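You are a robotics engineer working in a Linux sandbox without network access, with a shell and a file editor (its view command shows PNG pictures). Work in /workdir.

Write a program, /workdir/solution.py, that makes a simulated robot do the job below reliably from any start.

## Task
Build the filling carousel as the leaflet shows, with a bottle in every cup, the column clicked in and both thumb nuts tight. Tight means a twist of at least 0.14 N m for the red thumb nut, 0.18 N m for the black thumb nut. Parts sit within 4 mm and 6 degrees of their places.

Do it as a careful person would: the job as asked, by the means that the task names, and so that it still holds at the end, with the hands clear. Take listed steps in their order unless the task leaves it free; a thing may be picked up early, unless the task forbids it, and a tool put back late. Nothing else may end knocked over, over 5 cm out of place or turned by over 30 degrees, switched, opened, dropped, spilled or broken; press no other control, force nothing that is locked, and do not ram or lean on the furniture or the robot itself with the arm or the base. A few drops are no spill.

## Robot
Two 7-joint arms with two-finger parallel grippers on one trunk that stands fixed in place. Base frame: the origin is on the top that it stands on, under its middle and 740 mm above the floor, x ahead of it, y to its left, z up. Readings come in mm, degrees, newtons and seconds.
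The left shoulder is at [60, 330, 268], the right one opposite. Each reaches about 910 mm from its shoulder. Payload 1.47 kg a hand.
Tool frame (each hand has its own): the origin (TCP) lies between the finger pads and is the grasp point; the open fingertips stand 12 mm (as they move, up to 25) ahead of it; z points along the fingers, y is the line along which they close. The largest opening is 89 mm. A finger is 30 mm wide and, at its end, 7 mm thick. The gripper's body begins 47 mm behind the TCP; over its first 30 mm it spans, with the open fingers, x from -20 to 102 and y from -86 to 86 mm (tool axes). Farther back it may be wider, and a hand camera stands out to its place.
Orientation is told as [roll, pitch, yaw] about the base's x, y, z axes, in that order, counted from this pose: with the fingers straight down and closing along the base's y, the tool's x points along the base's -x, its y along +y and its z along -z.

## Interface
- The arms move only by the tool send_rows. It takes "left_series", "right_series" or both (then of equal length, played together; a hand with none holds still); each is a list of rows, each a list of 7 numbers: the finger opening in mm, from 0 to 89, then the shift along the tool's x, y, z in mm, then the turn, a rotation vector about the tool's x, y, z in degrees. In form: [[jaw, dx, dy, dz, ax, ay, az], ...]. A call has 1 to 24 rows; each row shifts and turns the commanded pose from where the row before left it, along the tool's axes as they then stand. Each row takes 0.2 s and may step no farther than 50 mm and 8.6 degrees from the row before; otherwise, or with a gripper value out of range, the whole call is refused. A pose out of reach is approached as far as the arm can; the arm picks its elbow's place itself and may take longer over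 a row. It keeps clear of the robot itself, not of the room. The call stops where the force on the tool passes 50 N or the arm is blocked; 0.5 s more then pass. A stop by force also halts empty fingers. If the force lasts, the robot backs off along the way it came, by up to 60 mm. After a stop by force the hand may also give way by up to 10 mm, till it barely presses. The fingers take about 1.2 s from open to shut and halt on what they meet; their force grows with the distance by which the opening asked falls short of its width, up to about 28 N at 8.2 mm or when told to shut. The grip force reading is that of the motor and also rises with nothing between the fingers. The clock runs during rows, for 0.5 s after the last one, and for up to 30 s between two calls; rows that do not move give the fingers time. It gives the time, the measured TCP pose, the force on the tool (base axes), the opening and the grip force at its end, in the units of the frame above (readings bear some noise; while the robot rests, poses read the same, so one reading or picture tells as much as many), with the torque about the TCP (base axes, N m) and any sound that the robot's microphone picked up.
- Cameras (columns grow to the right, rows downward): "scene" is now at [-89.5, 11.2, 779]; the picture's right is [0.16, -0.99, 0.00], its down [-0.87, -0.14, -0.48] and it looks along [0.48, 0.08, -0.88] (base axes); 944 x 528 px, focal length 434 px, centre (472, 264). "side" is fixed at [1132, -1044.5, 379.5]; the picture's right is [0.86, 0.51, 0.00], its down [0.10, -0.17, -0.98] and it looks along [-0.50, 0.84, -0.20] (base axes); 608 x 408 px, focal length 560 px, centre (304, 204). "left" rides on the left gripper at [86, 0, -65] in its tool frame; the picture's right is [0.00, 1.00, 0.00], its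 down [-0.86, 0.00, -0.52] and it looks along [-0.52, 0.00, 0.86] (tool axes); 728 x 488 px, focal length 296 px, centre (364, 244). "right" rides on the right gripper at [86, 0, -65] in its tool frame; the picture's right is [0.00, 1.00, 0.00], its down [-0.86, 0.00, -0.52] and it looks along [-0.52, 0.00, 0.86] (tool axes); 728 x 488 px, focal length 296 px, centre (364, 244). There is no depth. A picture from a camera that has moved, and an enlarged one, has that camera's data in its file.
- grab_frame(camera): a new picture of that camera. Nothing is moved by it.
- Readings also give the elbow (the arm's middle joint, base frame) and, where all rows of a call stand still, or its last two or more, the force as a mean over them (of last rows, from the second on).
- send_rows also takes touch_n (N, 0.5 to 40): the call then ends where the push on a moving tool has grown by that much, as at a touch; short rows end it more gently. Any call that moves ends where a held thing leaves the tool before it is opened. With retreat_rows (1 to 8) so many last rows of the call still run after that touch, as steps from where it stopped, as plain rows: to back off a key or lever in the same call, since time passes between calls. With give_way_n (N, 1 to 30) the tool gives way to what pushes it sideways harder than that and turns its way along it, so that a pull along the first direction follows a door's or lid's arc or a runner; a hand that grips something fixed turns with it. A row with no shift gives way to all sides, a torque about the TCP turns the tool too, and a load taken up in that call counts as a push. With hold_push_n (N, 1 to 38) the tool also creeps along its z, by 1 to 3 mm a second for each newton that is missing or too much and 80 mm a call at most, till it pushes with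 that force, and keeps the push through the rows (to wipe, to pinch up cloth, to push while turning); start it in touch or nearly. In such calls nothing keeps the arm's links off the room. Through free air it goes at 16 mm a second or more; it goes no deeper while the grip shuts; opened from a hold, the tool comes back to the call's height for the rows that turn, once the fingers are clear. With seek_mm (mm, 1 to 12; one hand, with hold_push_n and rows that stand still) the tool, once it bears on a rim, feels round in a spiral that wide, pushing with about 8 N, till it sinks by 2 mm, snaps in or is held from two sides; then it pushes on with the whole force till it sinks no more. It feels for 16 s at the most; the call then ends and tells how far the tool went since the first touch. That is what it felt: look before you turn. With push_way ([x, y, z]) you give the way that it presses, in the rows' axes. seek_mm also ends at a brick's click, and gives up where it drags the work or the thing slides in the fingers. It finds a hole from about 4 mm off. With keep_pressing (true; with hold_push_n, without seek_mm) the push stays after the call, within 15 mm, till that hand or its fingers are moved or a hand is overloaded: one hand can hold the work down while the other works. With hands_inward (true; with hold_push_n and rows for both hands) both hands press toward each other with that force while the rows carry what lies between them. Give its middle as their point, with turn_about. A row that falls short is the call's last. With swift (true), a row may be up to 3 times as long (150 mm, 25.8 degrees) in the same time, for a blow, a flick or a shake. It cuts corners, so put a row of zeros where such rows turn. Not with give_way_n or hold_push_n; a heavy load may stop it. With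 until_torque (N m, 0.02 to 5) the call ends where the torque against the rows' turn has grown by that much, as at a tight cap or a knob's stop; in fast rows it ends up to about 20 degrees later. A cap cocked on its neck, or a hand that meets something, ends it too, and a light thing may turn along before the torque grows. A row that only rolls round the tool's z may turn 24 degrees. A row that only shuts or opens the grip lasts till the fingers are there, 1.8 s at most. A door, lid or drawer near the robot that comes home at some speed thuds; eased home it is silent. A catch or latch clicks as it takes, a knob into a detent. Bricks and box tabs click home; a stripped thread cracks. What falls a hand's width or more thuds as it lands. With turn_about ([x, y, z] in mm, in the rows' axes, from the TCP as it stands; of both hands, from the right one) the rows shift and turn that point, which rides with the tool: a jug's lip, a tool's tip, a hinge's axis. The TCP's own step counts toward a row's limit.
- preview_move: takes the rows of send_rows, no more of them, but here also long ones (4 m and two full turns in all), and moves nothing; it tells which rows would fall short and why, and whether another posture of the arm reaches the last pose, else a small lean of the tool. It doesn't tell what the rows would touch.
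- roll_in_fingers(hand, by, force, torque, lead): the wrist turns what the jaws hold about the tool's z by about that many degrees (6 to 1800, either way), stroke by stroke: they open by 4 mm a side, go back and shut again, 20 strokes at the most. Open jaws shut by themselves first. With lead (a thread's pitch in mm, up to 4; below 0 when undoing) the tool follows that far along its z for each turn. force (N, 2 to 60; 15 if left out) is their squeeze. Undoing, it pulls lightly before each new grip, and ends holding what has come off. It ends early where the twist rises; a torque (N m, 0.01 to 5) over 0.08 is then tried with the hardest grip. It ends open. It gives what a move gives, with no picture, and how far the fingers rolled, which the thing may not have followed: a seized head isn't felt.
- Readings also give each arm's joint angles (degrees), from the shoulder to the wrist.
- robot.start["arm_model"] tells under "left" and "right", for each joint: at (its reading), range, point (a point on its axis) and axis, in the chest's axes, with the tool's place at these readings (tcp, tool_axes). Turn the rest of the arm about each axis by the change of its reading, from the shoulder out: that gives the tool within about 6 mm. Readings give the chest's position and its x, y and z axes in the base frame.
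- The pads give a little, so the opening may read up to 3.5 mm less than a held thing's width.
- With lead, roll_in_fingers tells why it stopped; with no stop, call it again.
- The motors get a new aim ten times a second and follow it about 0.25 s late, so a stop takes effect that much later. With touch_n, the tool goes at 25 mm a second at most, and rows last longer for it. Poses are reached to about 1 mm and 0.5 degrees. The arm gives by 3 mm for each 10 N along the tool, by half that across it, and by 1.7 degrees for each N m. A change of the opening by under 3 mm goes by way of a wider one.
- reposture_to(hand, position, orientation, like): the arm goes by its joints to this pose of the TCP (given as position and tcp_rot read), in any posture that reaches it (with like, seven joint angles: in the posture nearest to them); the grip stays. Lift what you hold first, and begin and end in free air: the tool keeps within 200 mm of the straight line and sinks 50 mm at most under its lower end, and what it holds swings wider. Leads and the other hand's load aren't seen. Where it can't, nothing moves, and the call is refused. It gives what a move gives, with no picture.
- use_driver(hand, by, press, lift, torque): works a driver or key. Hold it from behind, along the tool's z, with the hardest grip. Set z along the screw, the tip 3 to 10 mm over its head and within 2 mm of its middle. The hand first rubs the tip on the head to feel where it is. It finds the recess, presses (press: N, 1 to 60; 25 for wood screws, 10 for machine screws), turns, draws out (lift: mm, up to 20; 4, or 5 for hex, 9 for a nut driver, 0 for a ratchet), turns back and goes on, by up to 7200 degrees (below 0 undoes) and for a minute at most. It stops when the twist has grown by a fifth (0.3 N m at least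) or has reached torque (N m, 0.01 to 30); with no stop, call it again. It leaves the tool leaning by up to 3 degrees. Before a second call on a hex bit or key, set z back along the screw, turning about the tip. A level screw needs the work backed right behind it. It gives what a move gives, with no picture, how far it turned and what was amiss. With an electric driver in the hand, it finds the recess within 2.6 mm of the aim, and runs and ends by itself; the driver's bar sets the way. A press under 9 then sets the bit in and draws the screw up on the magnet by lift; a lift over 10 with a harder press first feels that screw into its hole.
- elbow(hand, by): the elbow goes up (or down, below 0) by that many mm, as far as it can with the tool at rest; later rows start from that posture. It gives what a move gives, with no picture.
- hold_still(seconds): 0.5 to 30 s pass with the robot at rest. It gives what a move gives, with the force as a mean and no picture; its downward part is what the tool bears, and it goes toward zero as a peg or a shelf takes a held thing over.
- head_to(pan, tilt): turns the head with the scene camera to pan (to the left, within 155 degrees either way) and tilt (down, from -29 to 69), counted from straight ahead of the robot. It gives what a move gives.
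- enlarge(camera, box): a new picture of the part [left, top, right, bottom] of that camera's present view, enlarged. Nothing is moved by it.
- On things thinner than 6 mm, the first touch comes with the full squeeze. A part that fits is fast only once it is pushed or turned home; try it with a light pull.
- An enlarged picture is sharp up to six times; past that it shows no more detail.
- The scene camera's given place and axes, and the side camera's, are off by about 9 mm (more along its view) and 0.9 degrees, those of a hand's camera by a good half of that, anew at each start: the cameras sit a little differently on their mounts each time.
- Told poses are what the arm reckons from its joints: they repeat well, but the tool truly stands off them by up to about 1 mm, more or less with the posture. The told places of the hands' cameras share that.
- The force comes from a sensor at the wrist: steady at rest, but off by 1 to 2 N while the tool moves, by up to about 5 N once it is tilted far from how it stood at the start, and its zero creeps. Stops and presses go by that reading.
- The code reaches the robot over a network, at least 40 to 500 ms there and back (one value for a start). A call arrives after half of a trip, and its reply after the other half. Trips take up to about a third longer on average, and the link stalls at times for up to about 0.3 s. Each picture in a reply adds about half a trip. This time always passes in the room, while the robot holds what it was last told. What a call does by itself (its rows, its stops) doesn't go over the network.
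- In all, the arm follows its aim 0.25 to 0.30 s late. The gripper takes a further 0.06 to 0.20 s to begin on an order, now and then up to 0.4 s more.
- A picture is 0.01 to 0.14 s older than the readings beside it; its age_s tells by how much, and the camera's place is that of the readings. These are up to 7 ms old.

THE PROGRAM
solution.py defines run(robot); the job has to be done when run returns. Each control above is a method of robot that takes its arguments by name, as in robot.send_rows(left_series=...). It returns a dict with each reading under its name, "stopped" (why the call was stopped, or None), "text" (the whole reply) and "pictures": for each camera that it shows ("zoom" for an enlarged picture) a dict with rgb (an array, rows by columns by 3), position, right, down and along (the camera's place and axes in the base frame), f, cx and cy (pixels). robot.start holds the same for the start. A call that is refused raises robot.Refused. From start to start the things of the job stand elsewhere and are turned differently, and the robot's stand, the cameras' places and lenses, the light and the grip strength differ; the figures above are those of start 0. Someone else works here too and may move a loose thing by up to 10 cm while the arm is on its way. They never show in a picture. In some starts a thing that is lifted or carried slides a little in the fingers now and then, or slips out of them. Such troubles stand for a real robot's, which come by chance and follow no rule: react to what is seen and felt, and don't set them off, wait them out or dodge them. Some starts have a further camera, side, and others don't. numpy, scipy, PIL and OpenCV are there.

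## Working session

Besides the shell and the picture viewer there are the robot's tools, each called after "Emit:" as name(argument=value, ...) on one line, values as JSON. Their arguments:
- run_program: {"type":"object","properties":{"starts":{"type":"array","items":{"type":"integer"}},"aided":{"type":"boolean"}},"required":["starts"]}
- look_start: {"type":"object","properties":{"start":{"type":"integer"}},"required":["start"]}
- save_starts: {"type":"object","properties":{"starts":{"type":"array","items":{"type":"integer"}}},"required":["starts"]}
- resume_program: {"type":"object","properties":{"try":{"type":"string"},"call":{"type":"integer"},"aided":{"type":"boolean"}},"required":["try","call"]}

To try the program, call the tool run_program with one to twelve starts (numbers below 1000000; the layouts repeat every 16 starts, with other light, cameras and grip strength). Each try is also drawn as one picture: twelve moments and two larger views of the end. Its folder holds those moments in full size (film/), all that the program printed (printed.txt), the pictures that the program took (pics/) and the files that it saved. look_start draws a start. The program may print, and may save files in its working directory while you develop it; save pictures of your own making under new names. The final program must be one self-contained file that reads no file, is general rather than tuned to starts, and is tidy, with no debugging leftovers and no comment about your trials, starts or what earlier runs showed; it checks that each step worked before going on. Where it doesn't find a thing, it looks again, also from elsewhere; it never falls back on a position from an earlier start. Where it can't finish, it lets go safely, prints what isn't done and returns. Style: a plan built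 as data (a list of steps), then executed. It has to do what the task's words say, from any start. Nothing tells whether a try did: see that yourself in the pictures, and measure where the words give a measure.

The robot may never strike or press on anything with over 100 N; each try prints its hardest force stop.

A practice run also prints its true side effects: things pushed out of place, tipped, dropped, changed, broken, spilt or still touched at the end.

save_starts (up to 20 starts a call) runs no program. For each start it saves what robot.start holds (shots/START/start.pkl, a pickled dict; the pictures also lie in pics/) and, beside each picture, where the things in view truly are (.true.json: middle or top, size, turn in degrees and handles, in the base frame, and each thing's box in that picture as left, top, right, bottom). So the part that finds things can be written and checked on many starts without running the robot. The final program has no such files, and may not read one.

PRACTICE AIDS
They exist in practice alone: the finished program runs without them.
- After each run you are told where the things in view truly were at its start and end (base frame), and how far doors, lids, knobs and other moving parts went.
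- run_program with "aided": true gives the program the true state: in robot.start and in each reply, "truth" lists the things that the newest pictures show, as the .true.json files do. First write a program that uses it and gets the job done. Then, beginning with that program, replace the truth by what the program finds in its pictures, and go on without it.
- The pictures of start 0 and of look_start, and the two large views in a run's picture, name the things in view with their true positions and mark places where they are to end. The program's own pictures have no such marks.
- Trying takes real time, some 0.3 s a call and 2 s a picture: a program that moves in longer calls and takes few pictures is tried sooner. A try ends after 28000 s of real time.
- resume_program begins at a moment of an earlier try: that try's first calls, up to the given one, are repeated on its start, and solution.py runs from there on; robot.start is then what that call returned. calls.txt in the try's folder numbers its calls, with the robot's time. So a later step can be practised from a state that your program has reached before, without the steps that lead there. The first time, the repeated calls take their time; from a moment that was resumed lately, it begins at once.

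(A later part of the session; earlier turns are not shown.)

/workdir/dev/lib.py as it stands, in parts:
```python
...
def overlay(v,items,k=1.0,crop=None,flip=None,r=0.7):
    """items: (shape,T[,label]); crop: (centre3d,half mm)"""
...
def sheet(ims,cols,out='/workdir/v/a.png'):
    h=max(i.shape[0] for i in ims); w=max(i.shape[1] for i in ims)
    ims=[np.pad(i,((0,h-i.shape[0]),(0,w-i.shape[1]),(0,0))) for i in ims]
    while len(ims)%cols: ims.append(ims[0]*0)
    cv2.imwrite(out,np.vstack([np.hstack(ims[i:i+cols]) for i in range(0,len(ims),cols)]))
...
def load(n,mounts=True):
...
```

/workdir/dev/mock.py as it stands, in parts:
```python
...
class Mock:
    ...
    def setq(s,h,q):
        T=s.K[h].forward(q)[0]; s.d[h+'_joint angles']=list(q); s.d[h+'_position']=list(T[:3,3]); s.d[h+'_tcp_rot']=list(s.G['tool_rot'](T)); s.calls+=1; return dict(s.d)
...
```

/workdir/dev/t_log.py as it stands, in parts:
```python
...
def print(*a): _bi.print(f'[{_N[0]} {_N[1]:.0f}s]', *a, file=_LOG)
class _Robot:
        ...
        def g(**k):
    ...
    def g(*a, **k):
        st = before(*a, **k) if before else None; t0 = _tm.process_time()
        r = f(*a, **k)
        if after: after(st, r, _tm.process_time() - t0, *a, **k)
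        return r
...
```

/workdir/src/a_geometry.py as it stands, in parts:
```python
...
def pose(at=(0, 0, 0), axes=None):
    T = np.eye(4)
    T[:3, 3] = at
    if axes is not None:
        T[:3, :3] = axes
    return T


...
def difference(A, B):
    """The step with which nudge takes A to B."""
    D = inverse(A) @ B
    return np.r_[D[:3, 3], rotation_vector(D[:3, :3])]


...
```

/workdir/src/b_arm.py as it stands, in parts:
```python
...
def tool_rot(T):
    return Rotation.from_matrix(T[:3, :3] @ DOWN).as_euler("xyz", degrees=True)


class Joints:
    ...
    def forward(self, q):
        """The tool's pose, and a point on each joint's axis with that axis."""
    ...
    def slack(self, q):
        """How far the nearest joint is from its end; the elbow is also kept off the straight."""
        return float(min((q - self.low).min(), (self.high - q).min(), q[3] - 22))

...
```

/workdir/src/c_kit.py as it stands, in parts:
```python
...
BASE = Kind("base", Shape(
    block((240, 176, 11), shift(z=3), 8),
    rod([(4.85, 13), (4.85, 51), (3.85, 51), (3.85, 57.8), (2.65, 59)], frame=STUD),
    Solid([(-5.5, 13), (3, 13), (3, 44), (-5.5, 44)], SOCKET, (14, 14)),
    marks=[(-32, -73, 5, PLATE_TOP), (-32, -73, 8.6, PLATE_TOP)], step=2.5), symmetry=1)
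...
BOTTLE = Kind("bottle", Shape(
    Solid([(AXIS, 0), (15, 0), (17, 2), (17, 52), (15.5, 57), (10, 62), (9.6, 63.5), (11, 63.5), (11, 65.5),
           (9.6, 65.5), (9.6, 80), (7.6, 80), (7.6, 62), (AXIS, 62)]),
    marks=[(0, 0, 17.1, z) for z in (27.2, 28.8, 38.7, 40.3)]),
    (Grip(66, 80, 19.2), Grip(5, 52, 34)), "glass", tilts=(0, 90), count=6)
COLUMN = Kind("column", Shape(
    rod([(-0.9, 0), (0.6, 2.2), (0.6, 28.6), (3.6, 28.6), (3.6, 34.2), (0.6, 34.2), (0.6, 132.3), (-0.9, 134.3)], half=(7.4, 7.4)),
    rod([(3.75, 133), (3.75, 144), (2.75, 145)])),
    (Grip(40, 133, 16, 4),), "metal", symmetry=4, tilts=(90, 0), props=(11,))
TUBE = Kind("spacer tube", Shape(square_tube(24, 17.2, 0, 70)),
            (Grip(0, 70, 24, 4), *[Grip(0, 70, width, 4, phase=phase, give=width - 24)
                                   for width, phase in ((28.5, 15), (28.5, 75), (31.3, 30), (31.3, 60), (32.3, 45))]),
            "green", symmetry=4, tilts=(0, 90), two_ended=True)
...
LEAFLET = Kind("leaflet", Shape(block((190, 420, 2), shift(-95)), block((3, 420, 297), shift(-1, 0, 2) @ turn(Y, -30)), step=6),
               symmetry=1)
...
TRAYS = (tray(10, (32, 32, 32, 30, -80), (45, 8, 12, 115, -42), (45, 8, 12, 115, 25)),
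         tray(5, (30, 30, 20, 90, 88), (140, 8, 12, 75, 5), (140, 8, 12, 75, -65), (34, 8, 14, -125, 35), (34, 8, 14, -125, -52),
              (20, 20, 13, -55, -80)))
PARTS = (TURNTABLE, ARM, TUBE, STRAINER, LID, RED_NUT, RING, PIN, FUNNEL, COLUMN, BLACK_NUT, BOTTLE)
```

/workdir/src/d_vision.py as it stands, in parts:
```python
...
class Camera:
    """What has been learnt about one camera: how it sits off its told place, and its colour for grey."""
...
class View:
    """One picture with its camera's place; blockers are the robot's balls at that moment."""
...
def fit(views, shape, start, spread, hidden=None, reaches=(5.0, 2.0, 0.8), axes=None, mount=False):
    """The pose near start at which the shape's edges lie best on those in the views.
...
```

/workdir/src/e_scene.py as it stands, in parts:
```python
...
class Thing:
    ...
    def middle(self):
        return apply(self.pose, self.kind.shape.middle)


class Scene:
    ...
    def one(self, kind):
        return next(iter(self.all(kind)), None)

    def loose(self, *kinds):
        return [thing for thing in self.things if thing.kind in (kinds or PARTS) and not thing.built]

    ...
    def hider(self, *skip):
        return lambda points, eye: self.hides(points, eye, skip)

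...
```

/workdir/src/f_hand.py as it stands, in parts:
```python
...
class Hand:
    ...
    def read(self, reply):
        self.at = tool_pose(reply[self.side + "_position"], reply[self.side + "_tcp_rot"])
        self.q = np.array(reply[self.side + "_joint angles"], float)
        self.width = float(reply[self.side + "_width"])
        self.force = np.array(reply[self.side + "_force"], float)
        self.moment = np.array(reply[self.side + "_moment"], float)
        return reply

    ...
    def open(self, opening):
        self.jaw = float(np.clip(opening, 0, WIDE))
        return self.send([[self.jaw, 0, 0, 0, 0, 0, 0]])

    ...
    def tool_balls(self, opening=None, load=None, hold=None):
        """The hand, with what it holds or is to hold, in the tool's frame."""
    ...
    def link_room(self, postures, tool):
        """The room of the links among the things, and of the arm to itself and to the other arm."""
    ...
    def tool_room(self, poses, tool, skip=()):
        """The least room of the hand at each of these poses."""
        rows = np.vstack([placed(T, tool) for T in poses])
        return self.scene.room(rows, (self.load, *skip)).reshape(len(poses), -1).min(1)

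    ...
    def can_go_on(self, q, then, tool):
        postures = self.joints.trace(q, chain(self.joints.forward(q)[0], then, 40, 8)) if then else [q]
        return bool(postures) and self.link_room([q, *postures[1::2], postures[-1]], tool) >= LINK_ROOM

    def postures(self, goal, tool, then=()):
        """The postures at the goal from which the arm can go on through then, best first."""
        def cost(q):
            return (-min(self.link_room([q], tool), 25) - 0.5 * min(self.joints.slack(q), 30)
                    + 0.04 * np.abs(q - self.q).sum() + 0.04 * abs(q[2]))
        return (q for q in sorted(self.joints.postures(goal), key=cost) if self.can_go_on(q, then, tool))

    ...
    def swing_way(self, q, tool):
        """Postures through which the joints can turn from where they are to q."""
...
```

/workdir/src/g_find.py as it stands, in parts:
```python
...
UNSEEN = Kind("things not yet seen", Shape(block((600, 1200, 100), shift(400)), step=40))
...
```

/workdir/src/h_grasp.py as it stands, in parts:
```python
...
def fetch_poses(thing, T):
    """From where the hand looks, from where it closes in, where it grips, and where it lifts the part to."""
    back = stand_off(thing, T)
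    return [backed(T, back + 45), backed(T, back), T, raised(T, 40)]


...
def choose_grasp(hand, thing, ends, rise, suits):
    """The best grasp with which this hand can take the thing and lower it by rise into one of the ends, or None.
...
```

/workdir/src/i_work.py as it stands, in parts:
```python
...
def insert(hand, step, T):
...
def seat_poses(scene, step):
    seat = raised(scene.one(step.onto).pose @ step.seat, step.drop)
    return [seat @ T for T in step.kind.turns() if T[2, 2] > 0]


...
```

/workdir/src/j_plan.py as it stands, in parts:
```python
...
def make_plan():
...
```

```bash
cd /workdir && cat >> dev/lib.py <<'E'
KINDS={k.name:k for k in (*PARTS,BASE,LEAFLET,UNSEEN)}
def view(run,n):
    """logged view n of a run -> view, scene, record"""
    d=pickle.load(open(f'/workdir/runs/{run}/views/{n}.pkl','rb')); cam=Camera(d['side']); cam.mount=d['mount']; cam.white=d['white']; A=d['told']
    v=View(dict(rgb=cv2.imread(f'/workdir/runs/{run}/views/{n}.png')[...,::-1].copy(),f=d['f'],cx=d['centre'][0]+.5,cy=d['centre'][1]+.5,right=A[:3,0],down=A[:3,1],along=A[:3,2],position=A[:3,3]),cam,d['blockers'])
    sc=Scene(); sc.things=[Thing(TRAYS[k] if isinstance(k,int) else KINDS[k],T,b) for k,T,b in d['things']]
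    return v,sc,d
def hands_at(start,sc,d):
    sys.path.insert(0,'/workdir/dev'); from mock import Mock
    r=Mock(globals(),start%16); H=[Hand(r,s,sc) for s in('left','right')]; H[0].other,H[1].other=H[1],H[0]
    for h in H:
        q=d['q'] if h.side==d['side'] else min(h.joints.postures(h.home),key=lambda q:abs(q[2]))
        r.d[h.side+'_width']=d['width']; h.read(r.setq(h.side,q)); h.aim=h.at; h.jaw=h.width
    return H
E
cat > /tmp/d.py <<'E'
exec(open('/workdir/dev/lib.py').read())
v,sc,d=view('016_start15',242); H=hands_at(15,sc,d); h=H[0]; t=sc.loose(BOTTLE); t=min(t,key=lambda t:t.middle[0]); [setattr(x,'built',True) for x in sc.loose(BOTTLE) if x is not t]
st=make_plan()[9]; g=choose_grasp(h,t,seat_poses(sc,st),st.rise,st.suits); P=fetch_poses(t,t.pose@g.tool); tool=h.tool_balls(39)
print(h.q,g.posture,P[0][:3,3],tool_rot(P[0]),h.link_room([g.posture],tool),h.joints.slack(g.posture))
print(h.can_go_on(g.posture,P[1:],tool),[q.round() for q in h.postures(P[0],tool,P[1:])])
qs=np.linspace(h.q,g.posture,12); print([round(h.link_room([q],tool)) for q in qs],h.tool_room([h.joints.forward(q)[0] for q in qs],tool))
print(h.swing_way(g.posture,tool))
v,sc,d=view('016_start7',494); t=sc.one(TUBE); T=fit([v],TUBE.shape,t.pose,(1.5,1.5,2,2,2,3),sc.hider(t),(5,2.5,1.2,0.6)); print(difference(t.pose,T))
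sheet([overlay(v,[(TUBE.shape,t.pose),(COLUMN.shape,sc.one(COLUMN).pose)],r=1),overlay(v,[(TUBE.shape,T)],r=1)],2)
E
OMP_NUM_THREADS=1 python3 /tmp/d.py
```

```text
[ 58.   10.1 -16.9 116.6   3.7  53.3 -95.9] [-103.18  -56.48   30.23  165.42   40.26   76.86   57.9 ] [185.74 519.   162.69] [ -0.   -15.   -22.69] 17.259121132916533 15.584232390562335
True [array([-103.,  -56.,   30.,  165.,   40.,   77.,   58.]), array([-92., -52.,  20., 166.,  33.,  71.,  65.])]
[34, 34, 26, 8, -8, -21, -24, -14, -9, 0, 8, 17] [35.01 40.   40.   40.   40.   40.   40.   40.   40.   40.   40.   40.  ]
None
[-2.15 -0.12 -4.5   0.01  0.3   0.1 ]
```

View /workdir/v/a.png

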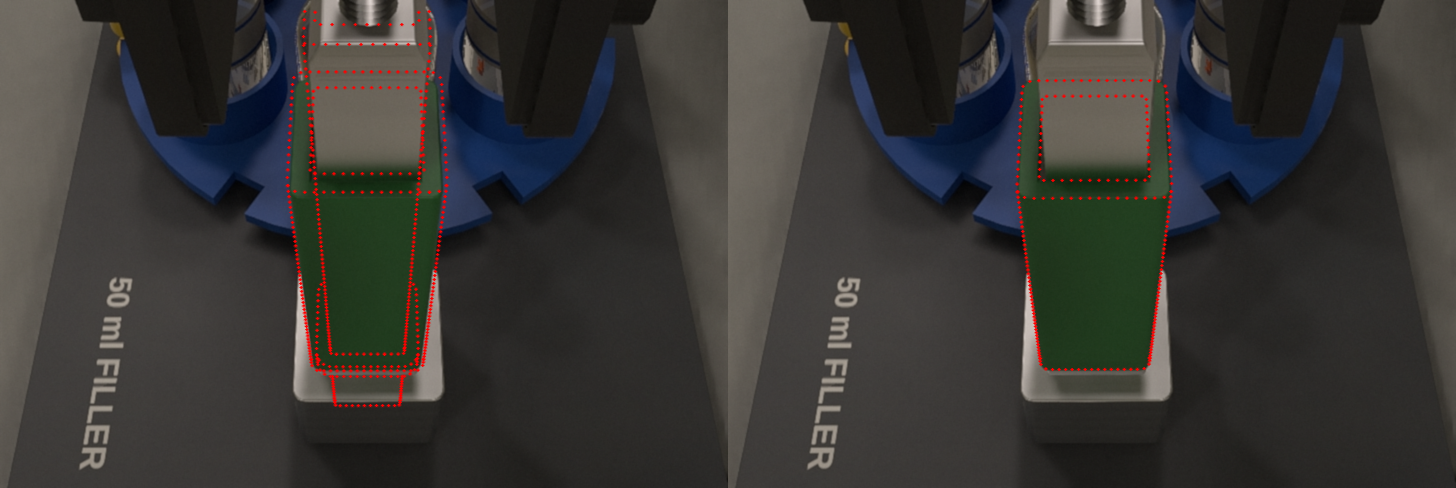

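```bash
cd /workdir; wc -l src/*.py dev/*.py; cat src/a_geometry.py src/b_arm.py
```

```text
   278 src/a_geometry.py
   157 src/b_arm.py
   134 src/c_kit.py
   278 src/d_vision.py
    95 src/e_scene.py
   251 src/f_hand.py
   228 src/g_find.py
   191 src/h_grasp.py
   363 src/i_work.py
    33 src/j_plan.py
    39 dev/ba.py
    18 dev/dbg1.py
     9 dev/dry.py
    13 dev/e1.py
    19 dev/e2.py
    32 dev/g1.py
    10 dev/k1.py
    20 dev/k2.py
    88 dev/lib.py
    16 dev/m1.py
     6 dev/m2.py
    10 dev/m3.py
    32 dev/m4.py
     6 dev/m5.py
    86 dev/meas.py
    59 dev/mini.py
    19 dev/mock.py
    17 dev/mont.py
     4 dev/stub.py
    27 dev/t_fine.py
    75 dev/t_log.py
    24 dev/t_null.py
    27 dev/t_show.py
    29 dev/t_survey.py
    16 dev/topview.py
    10 dev/v1.py
     9 dev/v2.py
    24 dev/v3.py
    21 dev/v4.py
  2773 total
import copy
import itertools
from collections.abc import Callable
from contextlib import suppress
from dataclasses import dataclass
from functools import cached_property, lru_cache

import cv2
import numpy as np
from scipy.spatial.distance import cdist
from scipy.spatial.transform import Rotation

X, Y, Z = np.eye(3)


# ---------------------------------------------------------------- poses (4 x 4, mm and degrees)

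def pose(at=(0, 0, 0), axes=None):
    T = np.eye(4)
    T[:3, 3] = at
    if axes is not None:
        T[:3, :3] = axes
    return T


def shift(x=0.0, y=0.0, z=0.0):
    return pose((x, y, z))


def raised(T, by):
    return shift(z=by) @ T


def backed(T, by):
    return T @ shift(z=-by)


def turn(axis, degrees):
    return pose(axes=cv2.Rodrigues(np.radians(degrees) * np.asarray(axis, float))[0])


def inverse(T):
    return pose(-T[:3, :3].T @ T[:3, 3], T[:3, :3].T)


def apply(T, points):
    return np.asarray(points, float) @ T[:3, :3].T + T[:3, 3]


def unit(v):
    return v / np.maximum(np.linalg.norm(v, axis=-1, keepdims=True), 1e-9)


def rotation_vector(axes):
    return Rotation.from_matrix(axes).as_rotvec(degrees=True)


def nudge(T, step):
    """T moved by a shift and a rotation vector, both along its own axes."""
    return T @ pose(step[:3], turn(step[3:6], 1)[:3, :3])


def difference(A, B):
    """The step with which nudge takes A to B."""
    D = inverse(A) @ B
    return np.r_[D[:3, 3], rotation_vector(D[:3, :3])]


def gap(A, B):
    return float(np.linalg.norm(A[:3, 3] - B[:3, 3]))


def angle(u, v):
    return float(np.degrees(np.arccos(np.clip(unit(u) @ unit(v), -1, 1))))


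def heading(T):
    return float(np.degrees(np.arctan2(T[1, 0], T[0, 0])))


def wrap(degrees, period=360.0):
    return (degrees + period / 2) % period - period / 2


def least_turn(u, v):
    """The least turn that takes the direction u to v."""
    return turn(unit(np.cross(u, v)), angle(u, v))


def between(A, B, share):
    return nudge(A, difference(A, B) * share)


def chain(start, goals, step, swing):
    """Poses along straight lines through the goals, at most step mm and swing degrees apart."""
    poses = []
    for A, B in zip([start, *goals], goals):
        whole = difference(A, B)
        n = max(1, int(np.ceil(max(np.linalg.norm(whole[:3]) / step, np.linalg.norm(whole[3:]) / swing))))
        poses += [nudge(A, whole * k / n) for k in range(1, n + 1)]
    return poses


# ---------------------------------------------------------------- shapes

AXIS = -500.0
CELL, MARGIN = 0.2, 12.0


class Solid:
    """A profile of (radius, height) corners, anticlockwise, swept round a point or a rectangle."""

    def __init__(self, profile, frame=None, half=(0, 0), cut=False):
        self.profile = np.array(profile, float)
        self.frame = np.eye(4) if frame is None else frame
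        self.back = inverse(self.frame)
        self.half = np.array(half, float)
        self.cut = cut
        reach = self.half + self.profile[:, 0].max()
        self.box = np.array([[*-reach, self.profile[:, 1].min()], [*reach, self.profile[:, 1].max()]])
        real = self.profile[self.profile[:, 0] > AXIS]
        self.low, self.high = real.min(0) - MARGIN, real.max(0) + MARGIN
        inside = np.zeros(np.ceil((self.high - self.low) / CELL).astype(int)[::-1] + 1, np.uint8)
        filled = self.profile + np.outer(np.sign(self.profile[:, 1] - self.profile[:, 1].mean()), (0, 2 * cut))
        cv2.fillPoly(inside, [np.round((filled - self.low) / CELL * 8).astype(np.int32)], 1, shift=3)
        self.table = CELL * (cv2.distanceTransform(1 - inside, cv2.DIST_L2, 5)
                             - np.maximum(cv2.distanceTransform(inside, cv2.DIST_L2, 5) - 1, 0))

    def corners(self):
        return apply(self.frame, list(itertools.product(*self.box.T)))

    def span(self, points, ways):
        """How far along each ray it enters and leaves the solid's box."""
        local = ways @ self.frame[:3, :3]
        ends = (self.box[:, None] - apply(self.back, points)) / np.where(np.abs(local) < 1e-9, 1e-9, local)
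        return ends.min(0).max(1), ends.max(0).min(1)

    def distance(self, points):
        p = apply(self.back, points)
        a, b = np.abs(p[:, 0]) - self.half[0], np.abs(p[:, 1]) - self.half[1]
        r = np.hypot(np.maximum(a, 0), np.maximum(b, 0)) + np.minimum(np.maximum(a, b), 0)
        z = np.clip(p[:, 2], self.low[1], self.high[1])
        i = ((np.clip(r, self.low[0], self.high[0]) - self.low[0]) / CELL + 0.5).astype(int)
        near = self.table[((z - self.low[1]) / CELL + 0.5).astype(int), i]
        beyond = np.hypot(np.maximum(r - self.high[0], 0), p[:, 2] - z)
        return np.where(beyond > 0, MARGIN + np.hypot(near - MARGIN, beyond), near)

    def contour(self, r, z, step):
        """Points and tangents of the line that one corner of the profile sweeps."""
        half, r = self.half + min(r, 0), max(r, 0)
        points, tangents = [], []
        for k in range(4):
            out = turn(Z, 90 * k)[:3, 0]
            along = np.cross(Z, out)
            depth, length = half[k % 2], half[1 - k % 2]
            n = int(np.ceil(2 * length / step))
            s = ((np.arange(n) + 0.5) / max(n, 1) * 2 - 1) * length
            points.append(out * (depth + r) + s[:, None] * along)
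            tangents.append(np.tile(along, (n, 1)))
            n = int(round(r * np.pi / 2 / step))
            a = (np.arange(n)[:, None] + 0.5) / max(n, 1) * np.pi / 2
            points.append(out * depth + along * length + r * (np.cos(a) * out + np.sin(a) * along))
            tangents.append(np.cos(a) * along - np.sin(a) * out)
        return apply(self.frame, np.vstack(points) + z * Z), np.vstack(tangents) @ self.frame[:3, :3].T

    def creases(self, step):
        sides = unit(np.roll(self.profile, -1, 0) - self.profile)
        sharp = (np.sum(sides * np.roll(sides, 1, 0), 1) < 0.85) & (self.profile[:, 0] > AXIS)
        return [self.contour(r, z, step) for r, z in self.profile[sharp]]

    def skin(self, step):
        rings = []
        for a, b in zip(self.profile, np.roll(self.profile, -1, 0)):
            if min(a[0], b[0]) > AXIS:
                rings += list(np.linspace(a, b, int(np.hypot(*(b - a)) / step) + 2))
        return np.vstack([self.contour(r, z, step)[0] for r, z in np.unique(np.round(rings, 1), axis=0)])

    def outlines(self, eye, step):
        """Points and tangents of the lines where the swept walls turn away from the eye."""
        eye = apply(self.back, eye)
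        quarters = [(1, 1), (1, -1), (-1, 1), (-1, -1)] if self.half.any() else [(0, 0)]
        lines = []
        for a, b in zip(self.profile, np.roll(self.profile, -1, 0)):
            length = np.hypot(*(b - a))
            if min(a[0], b[0]) < 0 or b[1] - a[1] < 1 or length < step:
                continue
            outward, upward = (b[1] - a[1]) / length, (a[0] - b[0]) / length
            n = int(length / step)
            r, z = (a + (b - a) * ((np.arange(n) + 0.5) / n)[:, None]).T
            for quarter in quarters:
                centre = self.half * quarter
                away = eye[:2] - centre
                cosine = (outward * a[0] + upward * (a[1] - eye[2])) / (outward * np.hypot(*away) + 1e-9)
                for side in (-1, 1) if abs(cosine) < 1 else ():
                    t = np.arctan2(away[1], away[0]) + side * np.arccos(cosine)
                    out = np.array([np.cos(t), np.sin(t)])
                    if (out * quarter >= 0).all():
                        tangent = self.frame[:3, :3] @ np.r_[-upward * out, outward]
                        lines.append((apply(self.frame, np.c_[centre + r[:, None] * out, z]), np.tile(tangent, (n, 1))))
        return lines


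def rod(outline, **how):
    """A solid without a bore, from its outline of (radius, height) corners going up."""
    return Solid([(AXIS, outline[0][1]), *outline, (AXIS, outline[-1][1])], **how)


def block(size, at, round_by=0.0, **how):
    """A box of this size; at is the frame of the middle of its bottom."""
    half = np.array(size[:2]) / 2 - round_by
    return rod([(round_by, 0), (round_by, size[2])], frame=at, half=half, **how)


class Shape:
    """Solids less cuts, and printed rings (x, y, radius, height), with z up as the part is built in."""

    def __init__(self, *solids, marks=(), step=1.5):
        self.solids, self.marks, self.step = solids, marks, step
        corners = np.vstack([s.corners() for s in solids if not s.cut])
        self.low, self.high = corners.min(0), corners.max(0)
        self.middle = (self.low + self.high) / 2
        self.radius = float(np.linalg.norm(self.high - self.low) / 2)
        lines = [line for s in solids for line in s.creases(step)]
        lines += [rod([(r, 0), (r, 1)], frame=shift(x, y)).contour(r, z, min(step, 1.5)) for x, y, r, z in marks]
        self.lines = self.on_skin(lines)
        skin = np.vstack([s.skin(4 * step) for s in solids if not s.cut])
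        self.skin = skin[np.unique(np.round(skin / (2 * step)), axis=0, return_index=True)[1]]

    def distance(self, points):
        d = np.min([s.distance(points) for s in self.solids if not s.cut], axis=0)
        for s in self.solids:
            if s.cut:
                d = np.maximum(d, -s.distance(points))
        return d

    def stray(self, A, B):
        """How far the shape's skin moves at most between two poses."""
        return float(np.linalg.norm(apply(B - A, self.skin), axis=1).max())

    def on_skin(self, lines):
        if not lines:
            return np.zeros((0, 3)), np.zeros((0, 3))
        points, tangents = (np.vstack(part) for part in zip(*lines))
        keep = np.abs(self.distance(points)) < 0.45
        return points[keep], tangents[keep]

    def hides(self, points, eye, skin=-0.35):
        """Which points lie behind the shape for this eye."""
        way, length = unit(eye - points), np.linalg.norm(eye - points, axis=1)
        hidden = np.zeros(len(points), bool)
        for solid in self.solids:
            if solid.cut:
                continue
            enter, leave = solid.span(points, way)
            enter, leave = np.maximum(enter, 0.6), np.minimum(leave, length)
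            rays = np.flatnonzero((leave > enter) & ~hidden)
            if len(rays):
                n = int(np.clip((leave - enter)[rays].max(), 3, 48))
                t = enter[rays, None] + (leave - enter)[rays, None] * np.linspace(0, 1, n) ** 1.3
                probes = (points[rays, None] + t[..., None] * way[rays, None]).reshape(-1, 3)
                inside = np.flatnonzero(solid.distance(probes) < skin)
                for cut in (s for s in self.solids if s.cut):
                    inside = inside[cut.distance(probes[inside]) > -skin]
                hidden[rays[inside // n]] = True
        return hidden

    def edges(self, eye):
        """The points and tangents of the edges that this eye sees."""
        away = eye - self.middle
        return self.edges_from(tuple(np.round(unit(away) * 30)), round(np.log(np.linalg.norm(away)) * 12))

    @lru_cache(maxsize=3000)
    def edges_from(self, direction, remoteness):
        eye = self.middle + unit(np.array(direction)) * np.exp(remoteness / 12)
        outlines = [line for s in self.solids if not s.cut for line in s.outlines(eye, self.step)]
        points, tangents = (np.vstack(part) for part in zip(self.lines, self.on_skin(outlines)))
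        keep = ~self.hides(points, eye)
        return points[keep], tangents[keep]


# ---------------------------------------------------------------- the arms' joints and bodies

DOWN = np.diag([-1.0, 1.0, -1.0])
CROSS = np.array([np.cross(np.eye(3), axis) for axis in np.eye(3)])


def tool_pose(position, rot):
    return pose(position, Rotation.from_euler("xyz", rot, degrees=True).as_matrix() @ DOWN)


def tool_rot(T):
    return Rotation.from_matrix(T[:3, :3] @ DOWN).as_euler("xyz", degrees=True)


class Joints:
    """Forward and inverse kinematics of one arm, from the model that the robot tells."""

    def __init__(self, start, side):
        model = start["arm_model"][side]
        chest = pose(start["chest position"], np.array(start["chest axes"]).T)
        self.zero = np.array(model["at"], float)
        self.low, self.high = np.array(model["range"], float).T
        self.points = apply(chest, model["point"])
        self.axes = unit(np.array(model["axis"], float) @ chest[:3, :3].T)
        self.tool = tool_pose(start[side + "_position"], start[side + "_tcp_rot"])
        self.cross = self.cross_of(self.axes)

    def forward(self, q):
        """The tool's pose, and a point on each joint's axis with that axis."""
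        t = np.radians(q - self.zero)[:, None, None]
        steps = np.tile(np.eye(4), (7, 1, 1))
        steps[:, :3, :3] += np.sin(t) * self.cross + (1 - np.cos(t)) * self.cross @ self.cross
        steps[:, :3, 3] = self.points - np.einsum("nij,nj->ni", steps[:, :3, :3], self.points)
        for k in range(1, 7):
            steps[k] = steps[k - 1] @ steps[k]
        points = np.einsum("nij,nj->ni", steps[:, :3, :3], self.points) + steps[:, :3, 3]
        return steps[6] @ self.tool, points, np.einsum("nij,nj->ni", steps[:, :3, :3], self.axes)

    def rates(self, T, points, axes):
        return np.vstack([np.einsum("nij,nj->in", self.cross_of(axes), (T[:3, 3] - points) / 300), axes.T])

    def solve(self, goal, q, rounds=30):
        """The joint angles that reach the goal with the least motion from q, or None."""
        q = np.array(q, float)
        for _ in range(rounds):
            T, points, axes = self.forward(q)
            twist = cv2.Rodrigues(goal[:3, :3] @ T[:3, :3].T)[0].ravel()
            error = np.r_[(goal[:3, 3] - T[:3, 3]) / 300, twist]
            if np.abs(error).max() < 1e-3:
                return q
            J = self.rates(T, points, axes)
            step = np.degrees(J.T @ np.linalg.solve(J @ J.T + 1e-3 * np.eye(6), error))
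            q += step * min(1, 30 / max(np.abs(step).max(), 1e-9))
        return None

    @staticmethod
    def cross_of(axes):
        return np.einsum("nk,kij->nij", axes, CROSS)

    def slack(self, q):
        """How far the nearest joint is from its end; the elbow is also kept off the straight."""
        return float(min((q - self.low).min(), (self.high - q).min(), q[3] - 22))

    def trace(self, q, poses):
        """The postures that the arm takes when it follows these poses from q, or None if it cannot."""
        postures = []
        for T in poses:
            last, q = q, self.solve(T, q, rounds=8)
            if q is None or np.abs(q - last).max() > 35 or self.slack(q) < min(7, self.slack(last) - 0.1):
                return None
            postures.append(q)
        return postures

    def postures(self, goal):
        """Postures that reach the goal, with the elbow swung step by step to either side."""
        toward = goal[:3, 3] - 220 * goal[:3, 2] - self.points[1]
        seed = np.array([self.axes[0][2] * np.degrees(np.arctan2(toward[1], toward[0])), 0, 0, 115, 0, 70, 0])
        seed[6] = self.roll_to(goal, seed)
        middle = self.solve(goal, seed)
        if middle is None:
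            return []
        found = [middle]
        for sense in (-1, 1):
            q, way = middle, sense * np.array([-1, 0, 1, 0, 0, 0, 0])
            for _ in range(8):
                idle = np.linalg.svd(self.rates(*self.forward(q)))[2][-1]
                way = idle * np.sign(idle @ way)
                q = self.solve(goal, q + 20 * way, rounds=6)
                if q is None:
                    break
                found.append(q)
        return [q for q in (wrap(q) * (1, 1, 1, 0, 1, 1, 1) + q * (0, 0, 0, 1, 0, 0, 0) for q in found) if self.slack(q) > 7]

    def roll_to(self, goal, q):
        T, _, axes = self.forward(q)
        return float(np.degrees(np.arctan2(np.cross(T[:3, 0], goal[:3, 0]) @ axes[6], T[:3, 0] @ goal[:3, 0])))


def fingertip(opening):
    """How far the fingertips stand ahead of the TCP; the fingers swing on 55 mm links."""
    return np.sqrt(55.0 ** 2 - (opening / 2 - 8.94) ** 2) - 30.04


def balls(a, b, radius, spacing=None):
    """Rows of (x, y, z, radius) along a line."""
    a, b = np.array([*a, radius], float), np.array([*b, radius], float)
    n = int(np.linalg.norm(b - a) / (spacing or radius * 0.7)) + 1
    return a + (b - a) * (np.arange(n + 1) / n)[:, None]


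def finger_balls(opening):
    """Both fingers with their links, in the tool's frame."""
    y, tip = opening / 2, fingertip(opening)
    rows = [balls((-13.5, y + out, tip - back), (13.5, y + out, tip - back), 1.5, 4)
            for out, back in [(1.5, 1.5), (5.5, 1.5), (1.5, 6), (5.5, 6), (12.5, 10), (12.5, 15)]]
    rows += [balls((-8, y + 7, tip - back), (8, y + 7, tip - back), 7) for back in (14, 21, 28, 35)]
    rows += [balls((x, y + 12, tip - 42), (x, y + 27, tip - 60), 12) for x in (-5, 5)]
    rows += [balls((x, y + 27, tip - 62), (x, 45, -92), 14) for x in (-5, 5)]
    rows += [balls((x, y + 11, tip - 46), (x, 20, -76), 9) for x in (-8, 8)]
    one = np.vstack(rows)
    return np.vstack([one, one * (1, -1, 1, 1)])


BODY_BALLS = np.vstack([balls((0, -22, -78), (0, 22, -78), 22), balls((0, -18, -108), (0, 18, -108), 40),
                        balls((0, 0, -125), (0, 0, -160), 44), balls((35, 0, -125), (88, 0, -88), 13),
                        balls((90, -6, -72), (90, 6, -72), 21), balls((-46, -6, -108), (-46, 6, -108), 30)])


@lru_cache(maxsize=None)
def hand_balls(opening):
    return np.vstack([finger_balls(opening), BODY_BALLS])


def placed(T, rows):
    return np.c_[apply(T, rows[:, :3]), rows[:, 3]]


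def link_balls(points, axes):
    """The arm as four groups of balls: the post with the shoulder, the upper arm, the forearm and the wrist."""
    shoulder, top, elbow, wrist, flange = points[[1, 2, 3, 4, 6]]
    up, along = unit(top - shoulder), axes[4] * np.sign(axes[4] @ (wrist - elbow))
    bend = wrist - along * ((wrist - elbow) @ along)
    above = flange + axes[6] * ((wrist - flange) @ axes[6])
    lobe = shoulder - 68 * np.sign(shoulder[1]) * axes[1]
    post = [balls(shoulder * (1, 1, 0), shoulder, 54), balls(shoulder, lobe, 52)]
    upper = [balls(lobe, lobe + 110 * up, 46), balls(shoulder + 125 * up, top - 30 * up, 54),
             balls(elbow - 38 * axes[3], elbow + 38 * axes[3], 56)]
    fore = [balls(bend + 50 * along, wrist - 60 * along, 52)]
    end = [balls(wrist - 25 * axes[5], wrist + 25 * axes[5], 50), balls(above, flange, 48)]
    return [np.vstack(group) for group in (post, upper, fore, end)]


def apart(a, b):
    """The least room between two sets of balls."""
    return float((cdist(a[:, :3], b[:, :3]) - a[:, 3:] - b[:, 3]).min())
```

```bash
cd /workdir; cat src/c_kit.py src/e_scene.py
```

```text
# ---------------------------------------------------------------- the kit

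@dataclass(frozen=True)
class Grip:
    """A stretch of a part's z axis, from low to high, that the jaws can take across this width, from so many sides
    (0 for any) counted from the phase. A grip over the corners may give, as the part turns in the jaws."""
    low: float
    high: float
    width: float
    sides: int = 0
    x: float = 0.0
    phase: float = 0.0
    give: float = 0.0


@dataclass(eq=False)
class Kind:
    """symmetry: how often the part looks the same in one turn about z, 0 for a round one.
    tilts: the turns about y, or (x, y), with which it can lie, the usual one first.
    props: the heights of the rails and posts on which it may lie."""
    name: str
    shape: Shape
    grips: tuple = ()
    colour: str = None
    symmetry: int = 0
    tilts: tuple = (0,)
    props: tuple = ()
    two_ended: bool = False
    count: int = 1

    def rests(self):
        """The poses in which the part can lie on a floor at height 0, with its middle over the origin."""
        for tilt in self.tilts:
            T = turn(X, tilt[0]) @ turn(Y, tilt[1]) if isinstance(tilt, tuple) else turn(Y, tilt)
            yield shift(*-apply(T, self.shape.middle)[:2], -apply(T, self.shape.skin)[:, 2].min()) @ T

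    @cached_property
    def ups(self):
        """The directions in the part's frame that can point up when it rests."""
        spins = [turn(Z, yaw) for yaw in np.arange(0, 360, 360 / (self.symmetry or 180))]
        ups = np.array([(rest @ spin)[2, :3] for rest in self.rests() for spin in spins])
        return np.vstack([ups, -Z]) if self.two_ended else ups

    def turns(self):
        """The turns that leave the part as it is."""
        spins = [turn(Z, yaw) for yaw in np.arange(0, 360, 360 / (self.symmetry or 24))]
        over = shift(z=2 * self.shape.middle[2]) @ turn(X, 180)
        return spins + [over @ T for T in spins if self.two_ended]


def square_tube(outside, inside, low, high, round_by=2.0):
    half = outside / 2 - round_by
    return Solid([(inside / 2 - half, low), (round_by, low), (round_by, high), (inside / 2 - half, high)], half=(half, half))


STUD, SOCKET, PIN_HOLE = shift(-32), shift(83), shift(-32, -73)
PLATE_TOP = 14.0
PITCH = 1.5
CUPS = [turn(Z, 60 * k) @ shift(52, 0, 4.5) for k in range(6)]
ARM_HOLE = shift(-63)

BASE = Kind("base", Shape(
    block((240, 176, 11), shift(z=3), 8),
    rod([(4.85, 13), (4.85, 51), (3.85, 51), (3.85, 57.8), (2.65, 59)], frame=STUD),
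    Solid([(-5.5, 13), (3, 13), (3, 44), (-5.5, 44)], SOCKET, (14, 14)),
    marks=[(-32, -73, 5, PLATE_TOP), (-32, -73, 8.6, PLATE_TOP)], step=2.5), symmetry=1)

RING = Kind("thrust ring", Shape(Solid([(6.3, 0), (20, 0), (20, 5), (6.3, 5), (5.3, 4), (5.3, 1)])),
            (Grip(0, 5, 40),), "yellow", props=(13,), two_ended=True)

TURNTABLE = Kind("turntable", Shape(
    Solid([(5.4, 0), (78, 0), (78, 5), (15, 5), (15, 30), (5.4, 30)]),
    *[Solid([(19, -0.5), (21, -0.5), (21, 18.5), (19, 18.5)], cup) for cup in CUPS],
    *[block((20, 10.6, 5), turn(Z, 60 * k + 30) @ shift(77.5), cut=True) for k in range(6)], step=2.5),
    (Grip(12, 30, 30),), "blue", symmetry=6, props=(12,))

NUT_SHAPE = Shape(Solid([(4.5, 0), (13.4, 0), (13.4, 16), (AXIS, 16), (AXIS, 10), (4.5, 10)]))
RED_NUT = Kind("red thumb nut", NUT_SHAPE, (Grip(0, 16, 27.3),), "red", tilts=(0, 180, 90))
BLACK_NUT = Kind("black thumb nut", NUT_SHAPE, (Grip(0, 16, 27.3),), "black", tilts=(0, 180, 90))

PIN = Kind("index pin", Shape(rod([(3.3, 0), (4.5, 1.5), (4.5, 22.5), (8, 22.5), (8, 42.3), (6.3, 44)])),
           (Grip(23, 43, 16),), "yellow", tilts=(0, 90, 180))

BOTTLE = Kind("bottle", Shape(
    Solid([(AXIS, 0), (15, 0), (17, 2), (17, 52), (15.5, 57), (10, 62), (9.6, 63.5), (11, 63.5), (11, 65.5),
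           (9.6, 65.5), (9.6, 80), (7.6, 80), (7.6, 62), (AXIS, 62)]),
    marks=[(0, 0, 17.1, z) for z in (27.2, 28.8, 38.7, 40.3)]),
    (Grip(66, 80, 19.2), Grip(5, 52, 34)), "glass", tilts=(0, 90), count=6)

COLUMN = Kind("column", Shape(
    rod([(-0.9, 0), (0.6, 2.2), (0.6, 28.6), (3.6, 28.6), (3.6, 34.2), (0.6, 34.2), (0.6, 132.3), (-0.9, 134.3)], half=(7.4, 7.4)),
    rod([(3.75, 133), (3.75, 144), (2.75, 145)])),
    (Grip(40, 133, 16, 4),), "metal", symmetry=4, tilts=(90, 0), props=(11,))

TUBE = Kind("spacer tube", Shape(square_tube(24, 17.2, 0, 70)),
            (Grip(0, 70, 24, 4), *[Grip(0, 70, width, 4, phase=phase, give=width - 24)
                                   for width, phase in ((28.5, 15), (28.5, 75), (31.3, 30), (31.3, 60), (32.3, 45))]),
            "green", symmetry=4, tilts=(0, 90), two_ended=True)

ARM = Kind("funnel arm", Shape(block((92.7, 30, 12), shift(-31.35), 4), square_tube(25.6, 17, 11, 30),
                               rod([(9.7, 0), (9.7, 12)], frame=ARM_HOLE, cut=True), block((17, 17, 12), shift(), cut=True)),
           (Grip(13, 30, 25.6, 4), Grip(0, 12, 30, 2, -31)), "orange", symmetry=1,
           tilts=(0, (90, 0), (-90, 0), (180, -15)), props=(8, 12))

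FUNNEL = Kind("funnel", Shape(Solid([(3, 0), (4.4, 0), (4.8, 11), (9.15, 14), (9.15, 25), (13, 25), (13, 27), (25.65, 48),
                                     (25.65, 58), (24, 58), (24, 49), (7, 24), (3, 14)])),
              (Grip(48, 58, 51.3),), "cream", tilts=(0, 72, 180), props=(6,))

STRAINER = Kind("strainer", Shape(Solid([(AXIS, 0), (21.6, 0), (22.8, 1.5), (22.8, 6), (26, 6), (26, 18), (23.8, 18),
                                         (23.8, 8), (20.8, 8), (20.8, 2), (AXIS, 2)])),
                (Grip(6, 18, 52),), "purple", tilts=(0, 180))

LID = Kind("lid", Shape(rod([(21.6, 0), (22.8, 1.5), (22.8, 6), (26, 6), (26, 9), (7, 9), (7, 25)])),
           (Grip(10, 25, 14),), "teal", tilts=(0, 180, 140))

LEAFLET = Kind("leaflet", Shape(block((190, 420, 2), shift(-95)), block((3, 420, 297), shift(-1, 0, 2) @ turn(Y, -30)), step=6),
               symmetry=1)


def tray(bore, *fittings):
    """A tray with blocks (length, width, top, x, y) on its floor; the first has a bore of this radius."""
    pan = Solid([(AXIS, 0), (8, 0), (8, 11.6), (5.4, 11.6), (5.4, 4), (AXIS, 4)], half=(152, 112))
    blocks = [block((a, b, top - 3), shift(x, y, 3)) for a, b, top, x, y in fittings]
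    hole = rod([(bore, 6), (bore, fittings[0][2])], frame=shift(*fittings[0][3:]), cut=True)
    return Kind("tray", Shape(pan, *blocks, hole, step=4), symmetry=1)


TRAYS = (tray(10, (32, 32, 32, 30, -80), (45, 8, 12, 115, -42), (45, 8, 12, 115, 25)),
         tray(5, (30, 30, 20, 90, 88), (140, 8, 12, 75, 5), (140, 8, 12, 75, -65), (34, 8, 14, -125, 35), (34, 8, 14, -125, -52),
              (20, 20, 13, -55, -80)))

PARTS = (TURNTABLE, ARM, TUBE, STRAINER, LID, RED_NUT, RING, PIN, FUNNEL, COLUMN, BLACK_NUT, BOTTLE)


# ---------------------------------------------------------------- what stands where

WALL_X = -176.0
HEAD_POST = balls((-50, 0, 0), (-115, 0, 800), 60)


class Trouble(Exception):
    """A step did not work out as planned."""


class Lost(Trouble):
    """A part is not where it was thought to be."""

    def __init__(self, words, thing):
        super().__init__(words)
        self.thing = thing


@dataclass(eq=False)
class Thing:
    kind: Kind
    pose: np.ndarray
    built: bool = False

    @property
    def middle(self):
        return apply(self.pose, self.kind.shape.middle)


class Scene:
    def __init__(self):
        self.things = []

    def all(self, kind):
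        return [thing for thing in self.things if thing.kind is kind]

    def one(self, kind):
        return next(iter(self.all(kind)), None)

    def loose(self, *kinds):
        return [thing for thing in self.things if thing.kind in (kinds or PARTS) and not thing.built]

    def move_base(self, T):
        """Sets the base at this pose, with all that is built on it."""
        moved = T @ inverse(self.one(BASE).pose)
        for thing in self.things:
            if thing.built:
                thing.pose = moved @ thing.pose

    def room(self, rows, skip=(), table=True):
        """The room between each ball and the nearest thing, the table or the wall; 40 mm at most."""
        points, radii = rows[:, :3], rows[:, 3]
        room = np.minimum(points[:, 0] - WALL_X - radii, 40)
        if table:
            room = np.minimum(room, points[:, 2] - radii)
        low, high = points.min(0) - radii.max() - 40, points.max(0) + radii.max() + 40
        for thing in self.things:
            shape, middle = thing.kind.shape, thing.middle
            if thing in skip or (middle + shape.radius < low).any() or (middle - shape.radius > high).any():
                continue
            local = apply(inverse(thing.pose), points)
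            near = np.maximum(local - shape.high, shape.low - local).max(1) - radii < room
            if near.any():
                room[near] = np.minimum(room[near], shape.distance(local[near]) - radii[near])
        return room

    def point_room(self, points, skip=(), table=True):
        return self.room(np.c_[points, np.zeros(len(points))], skip, table)

    def floor(self, spots):
        """The spots raised to the top of the tray, the base plate or the built-in turntable that lies there."""
        spots = spots * (1, 1, 0)
        for thing in self.things:
            height = {BASE: PLATE_TOP, TRAYS[0]: 4, TRAYS[1]: 4, TURNTABLE: 24 * thing.built}.get(thing.kind)
            if height:
                on = thing.kind.shape.distance(apply(inverse(thing.pose), spots * (1, 1, 0) + (height - 1.5) * Z)) < 0
                spots[on, 2] = np.maximum(spots[on, 2], height)
        return spots

    def hider(self, *skip):
        return lambda points, eye: self.hides(points, eye, skip)

    def hides(self, points, eye, skip=()):
        """Which points lie behind some thing for this eye."""
        hidden = np.zeros(len(points), bool)
        way = unit(points - eye)
        for thing in self.things:
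            if thing not in skip and len(points):
                shape, toward = thing.kind.shape, thing.middle - eye
                if toward @ toward - (way @ toward).max() ** 2 < shape.radius ** 2:
                    back = inverse(thing.pose)
                    hidden |= shape.hides(apply(back, points), apply(back, eye), skin=-0.5)
        return hidden
```

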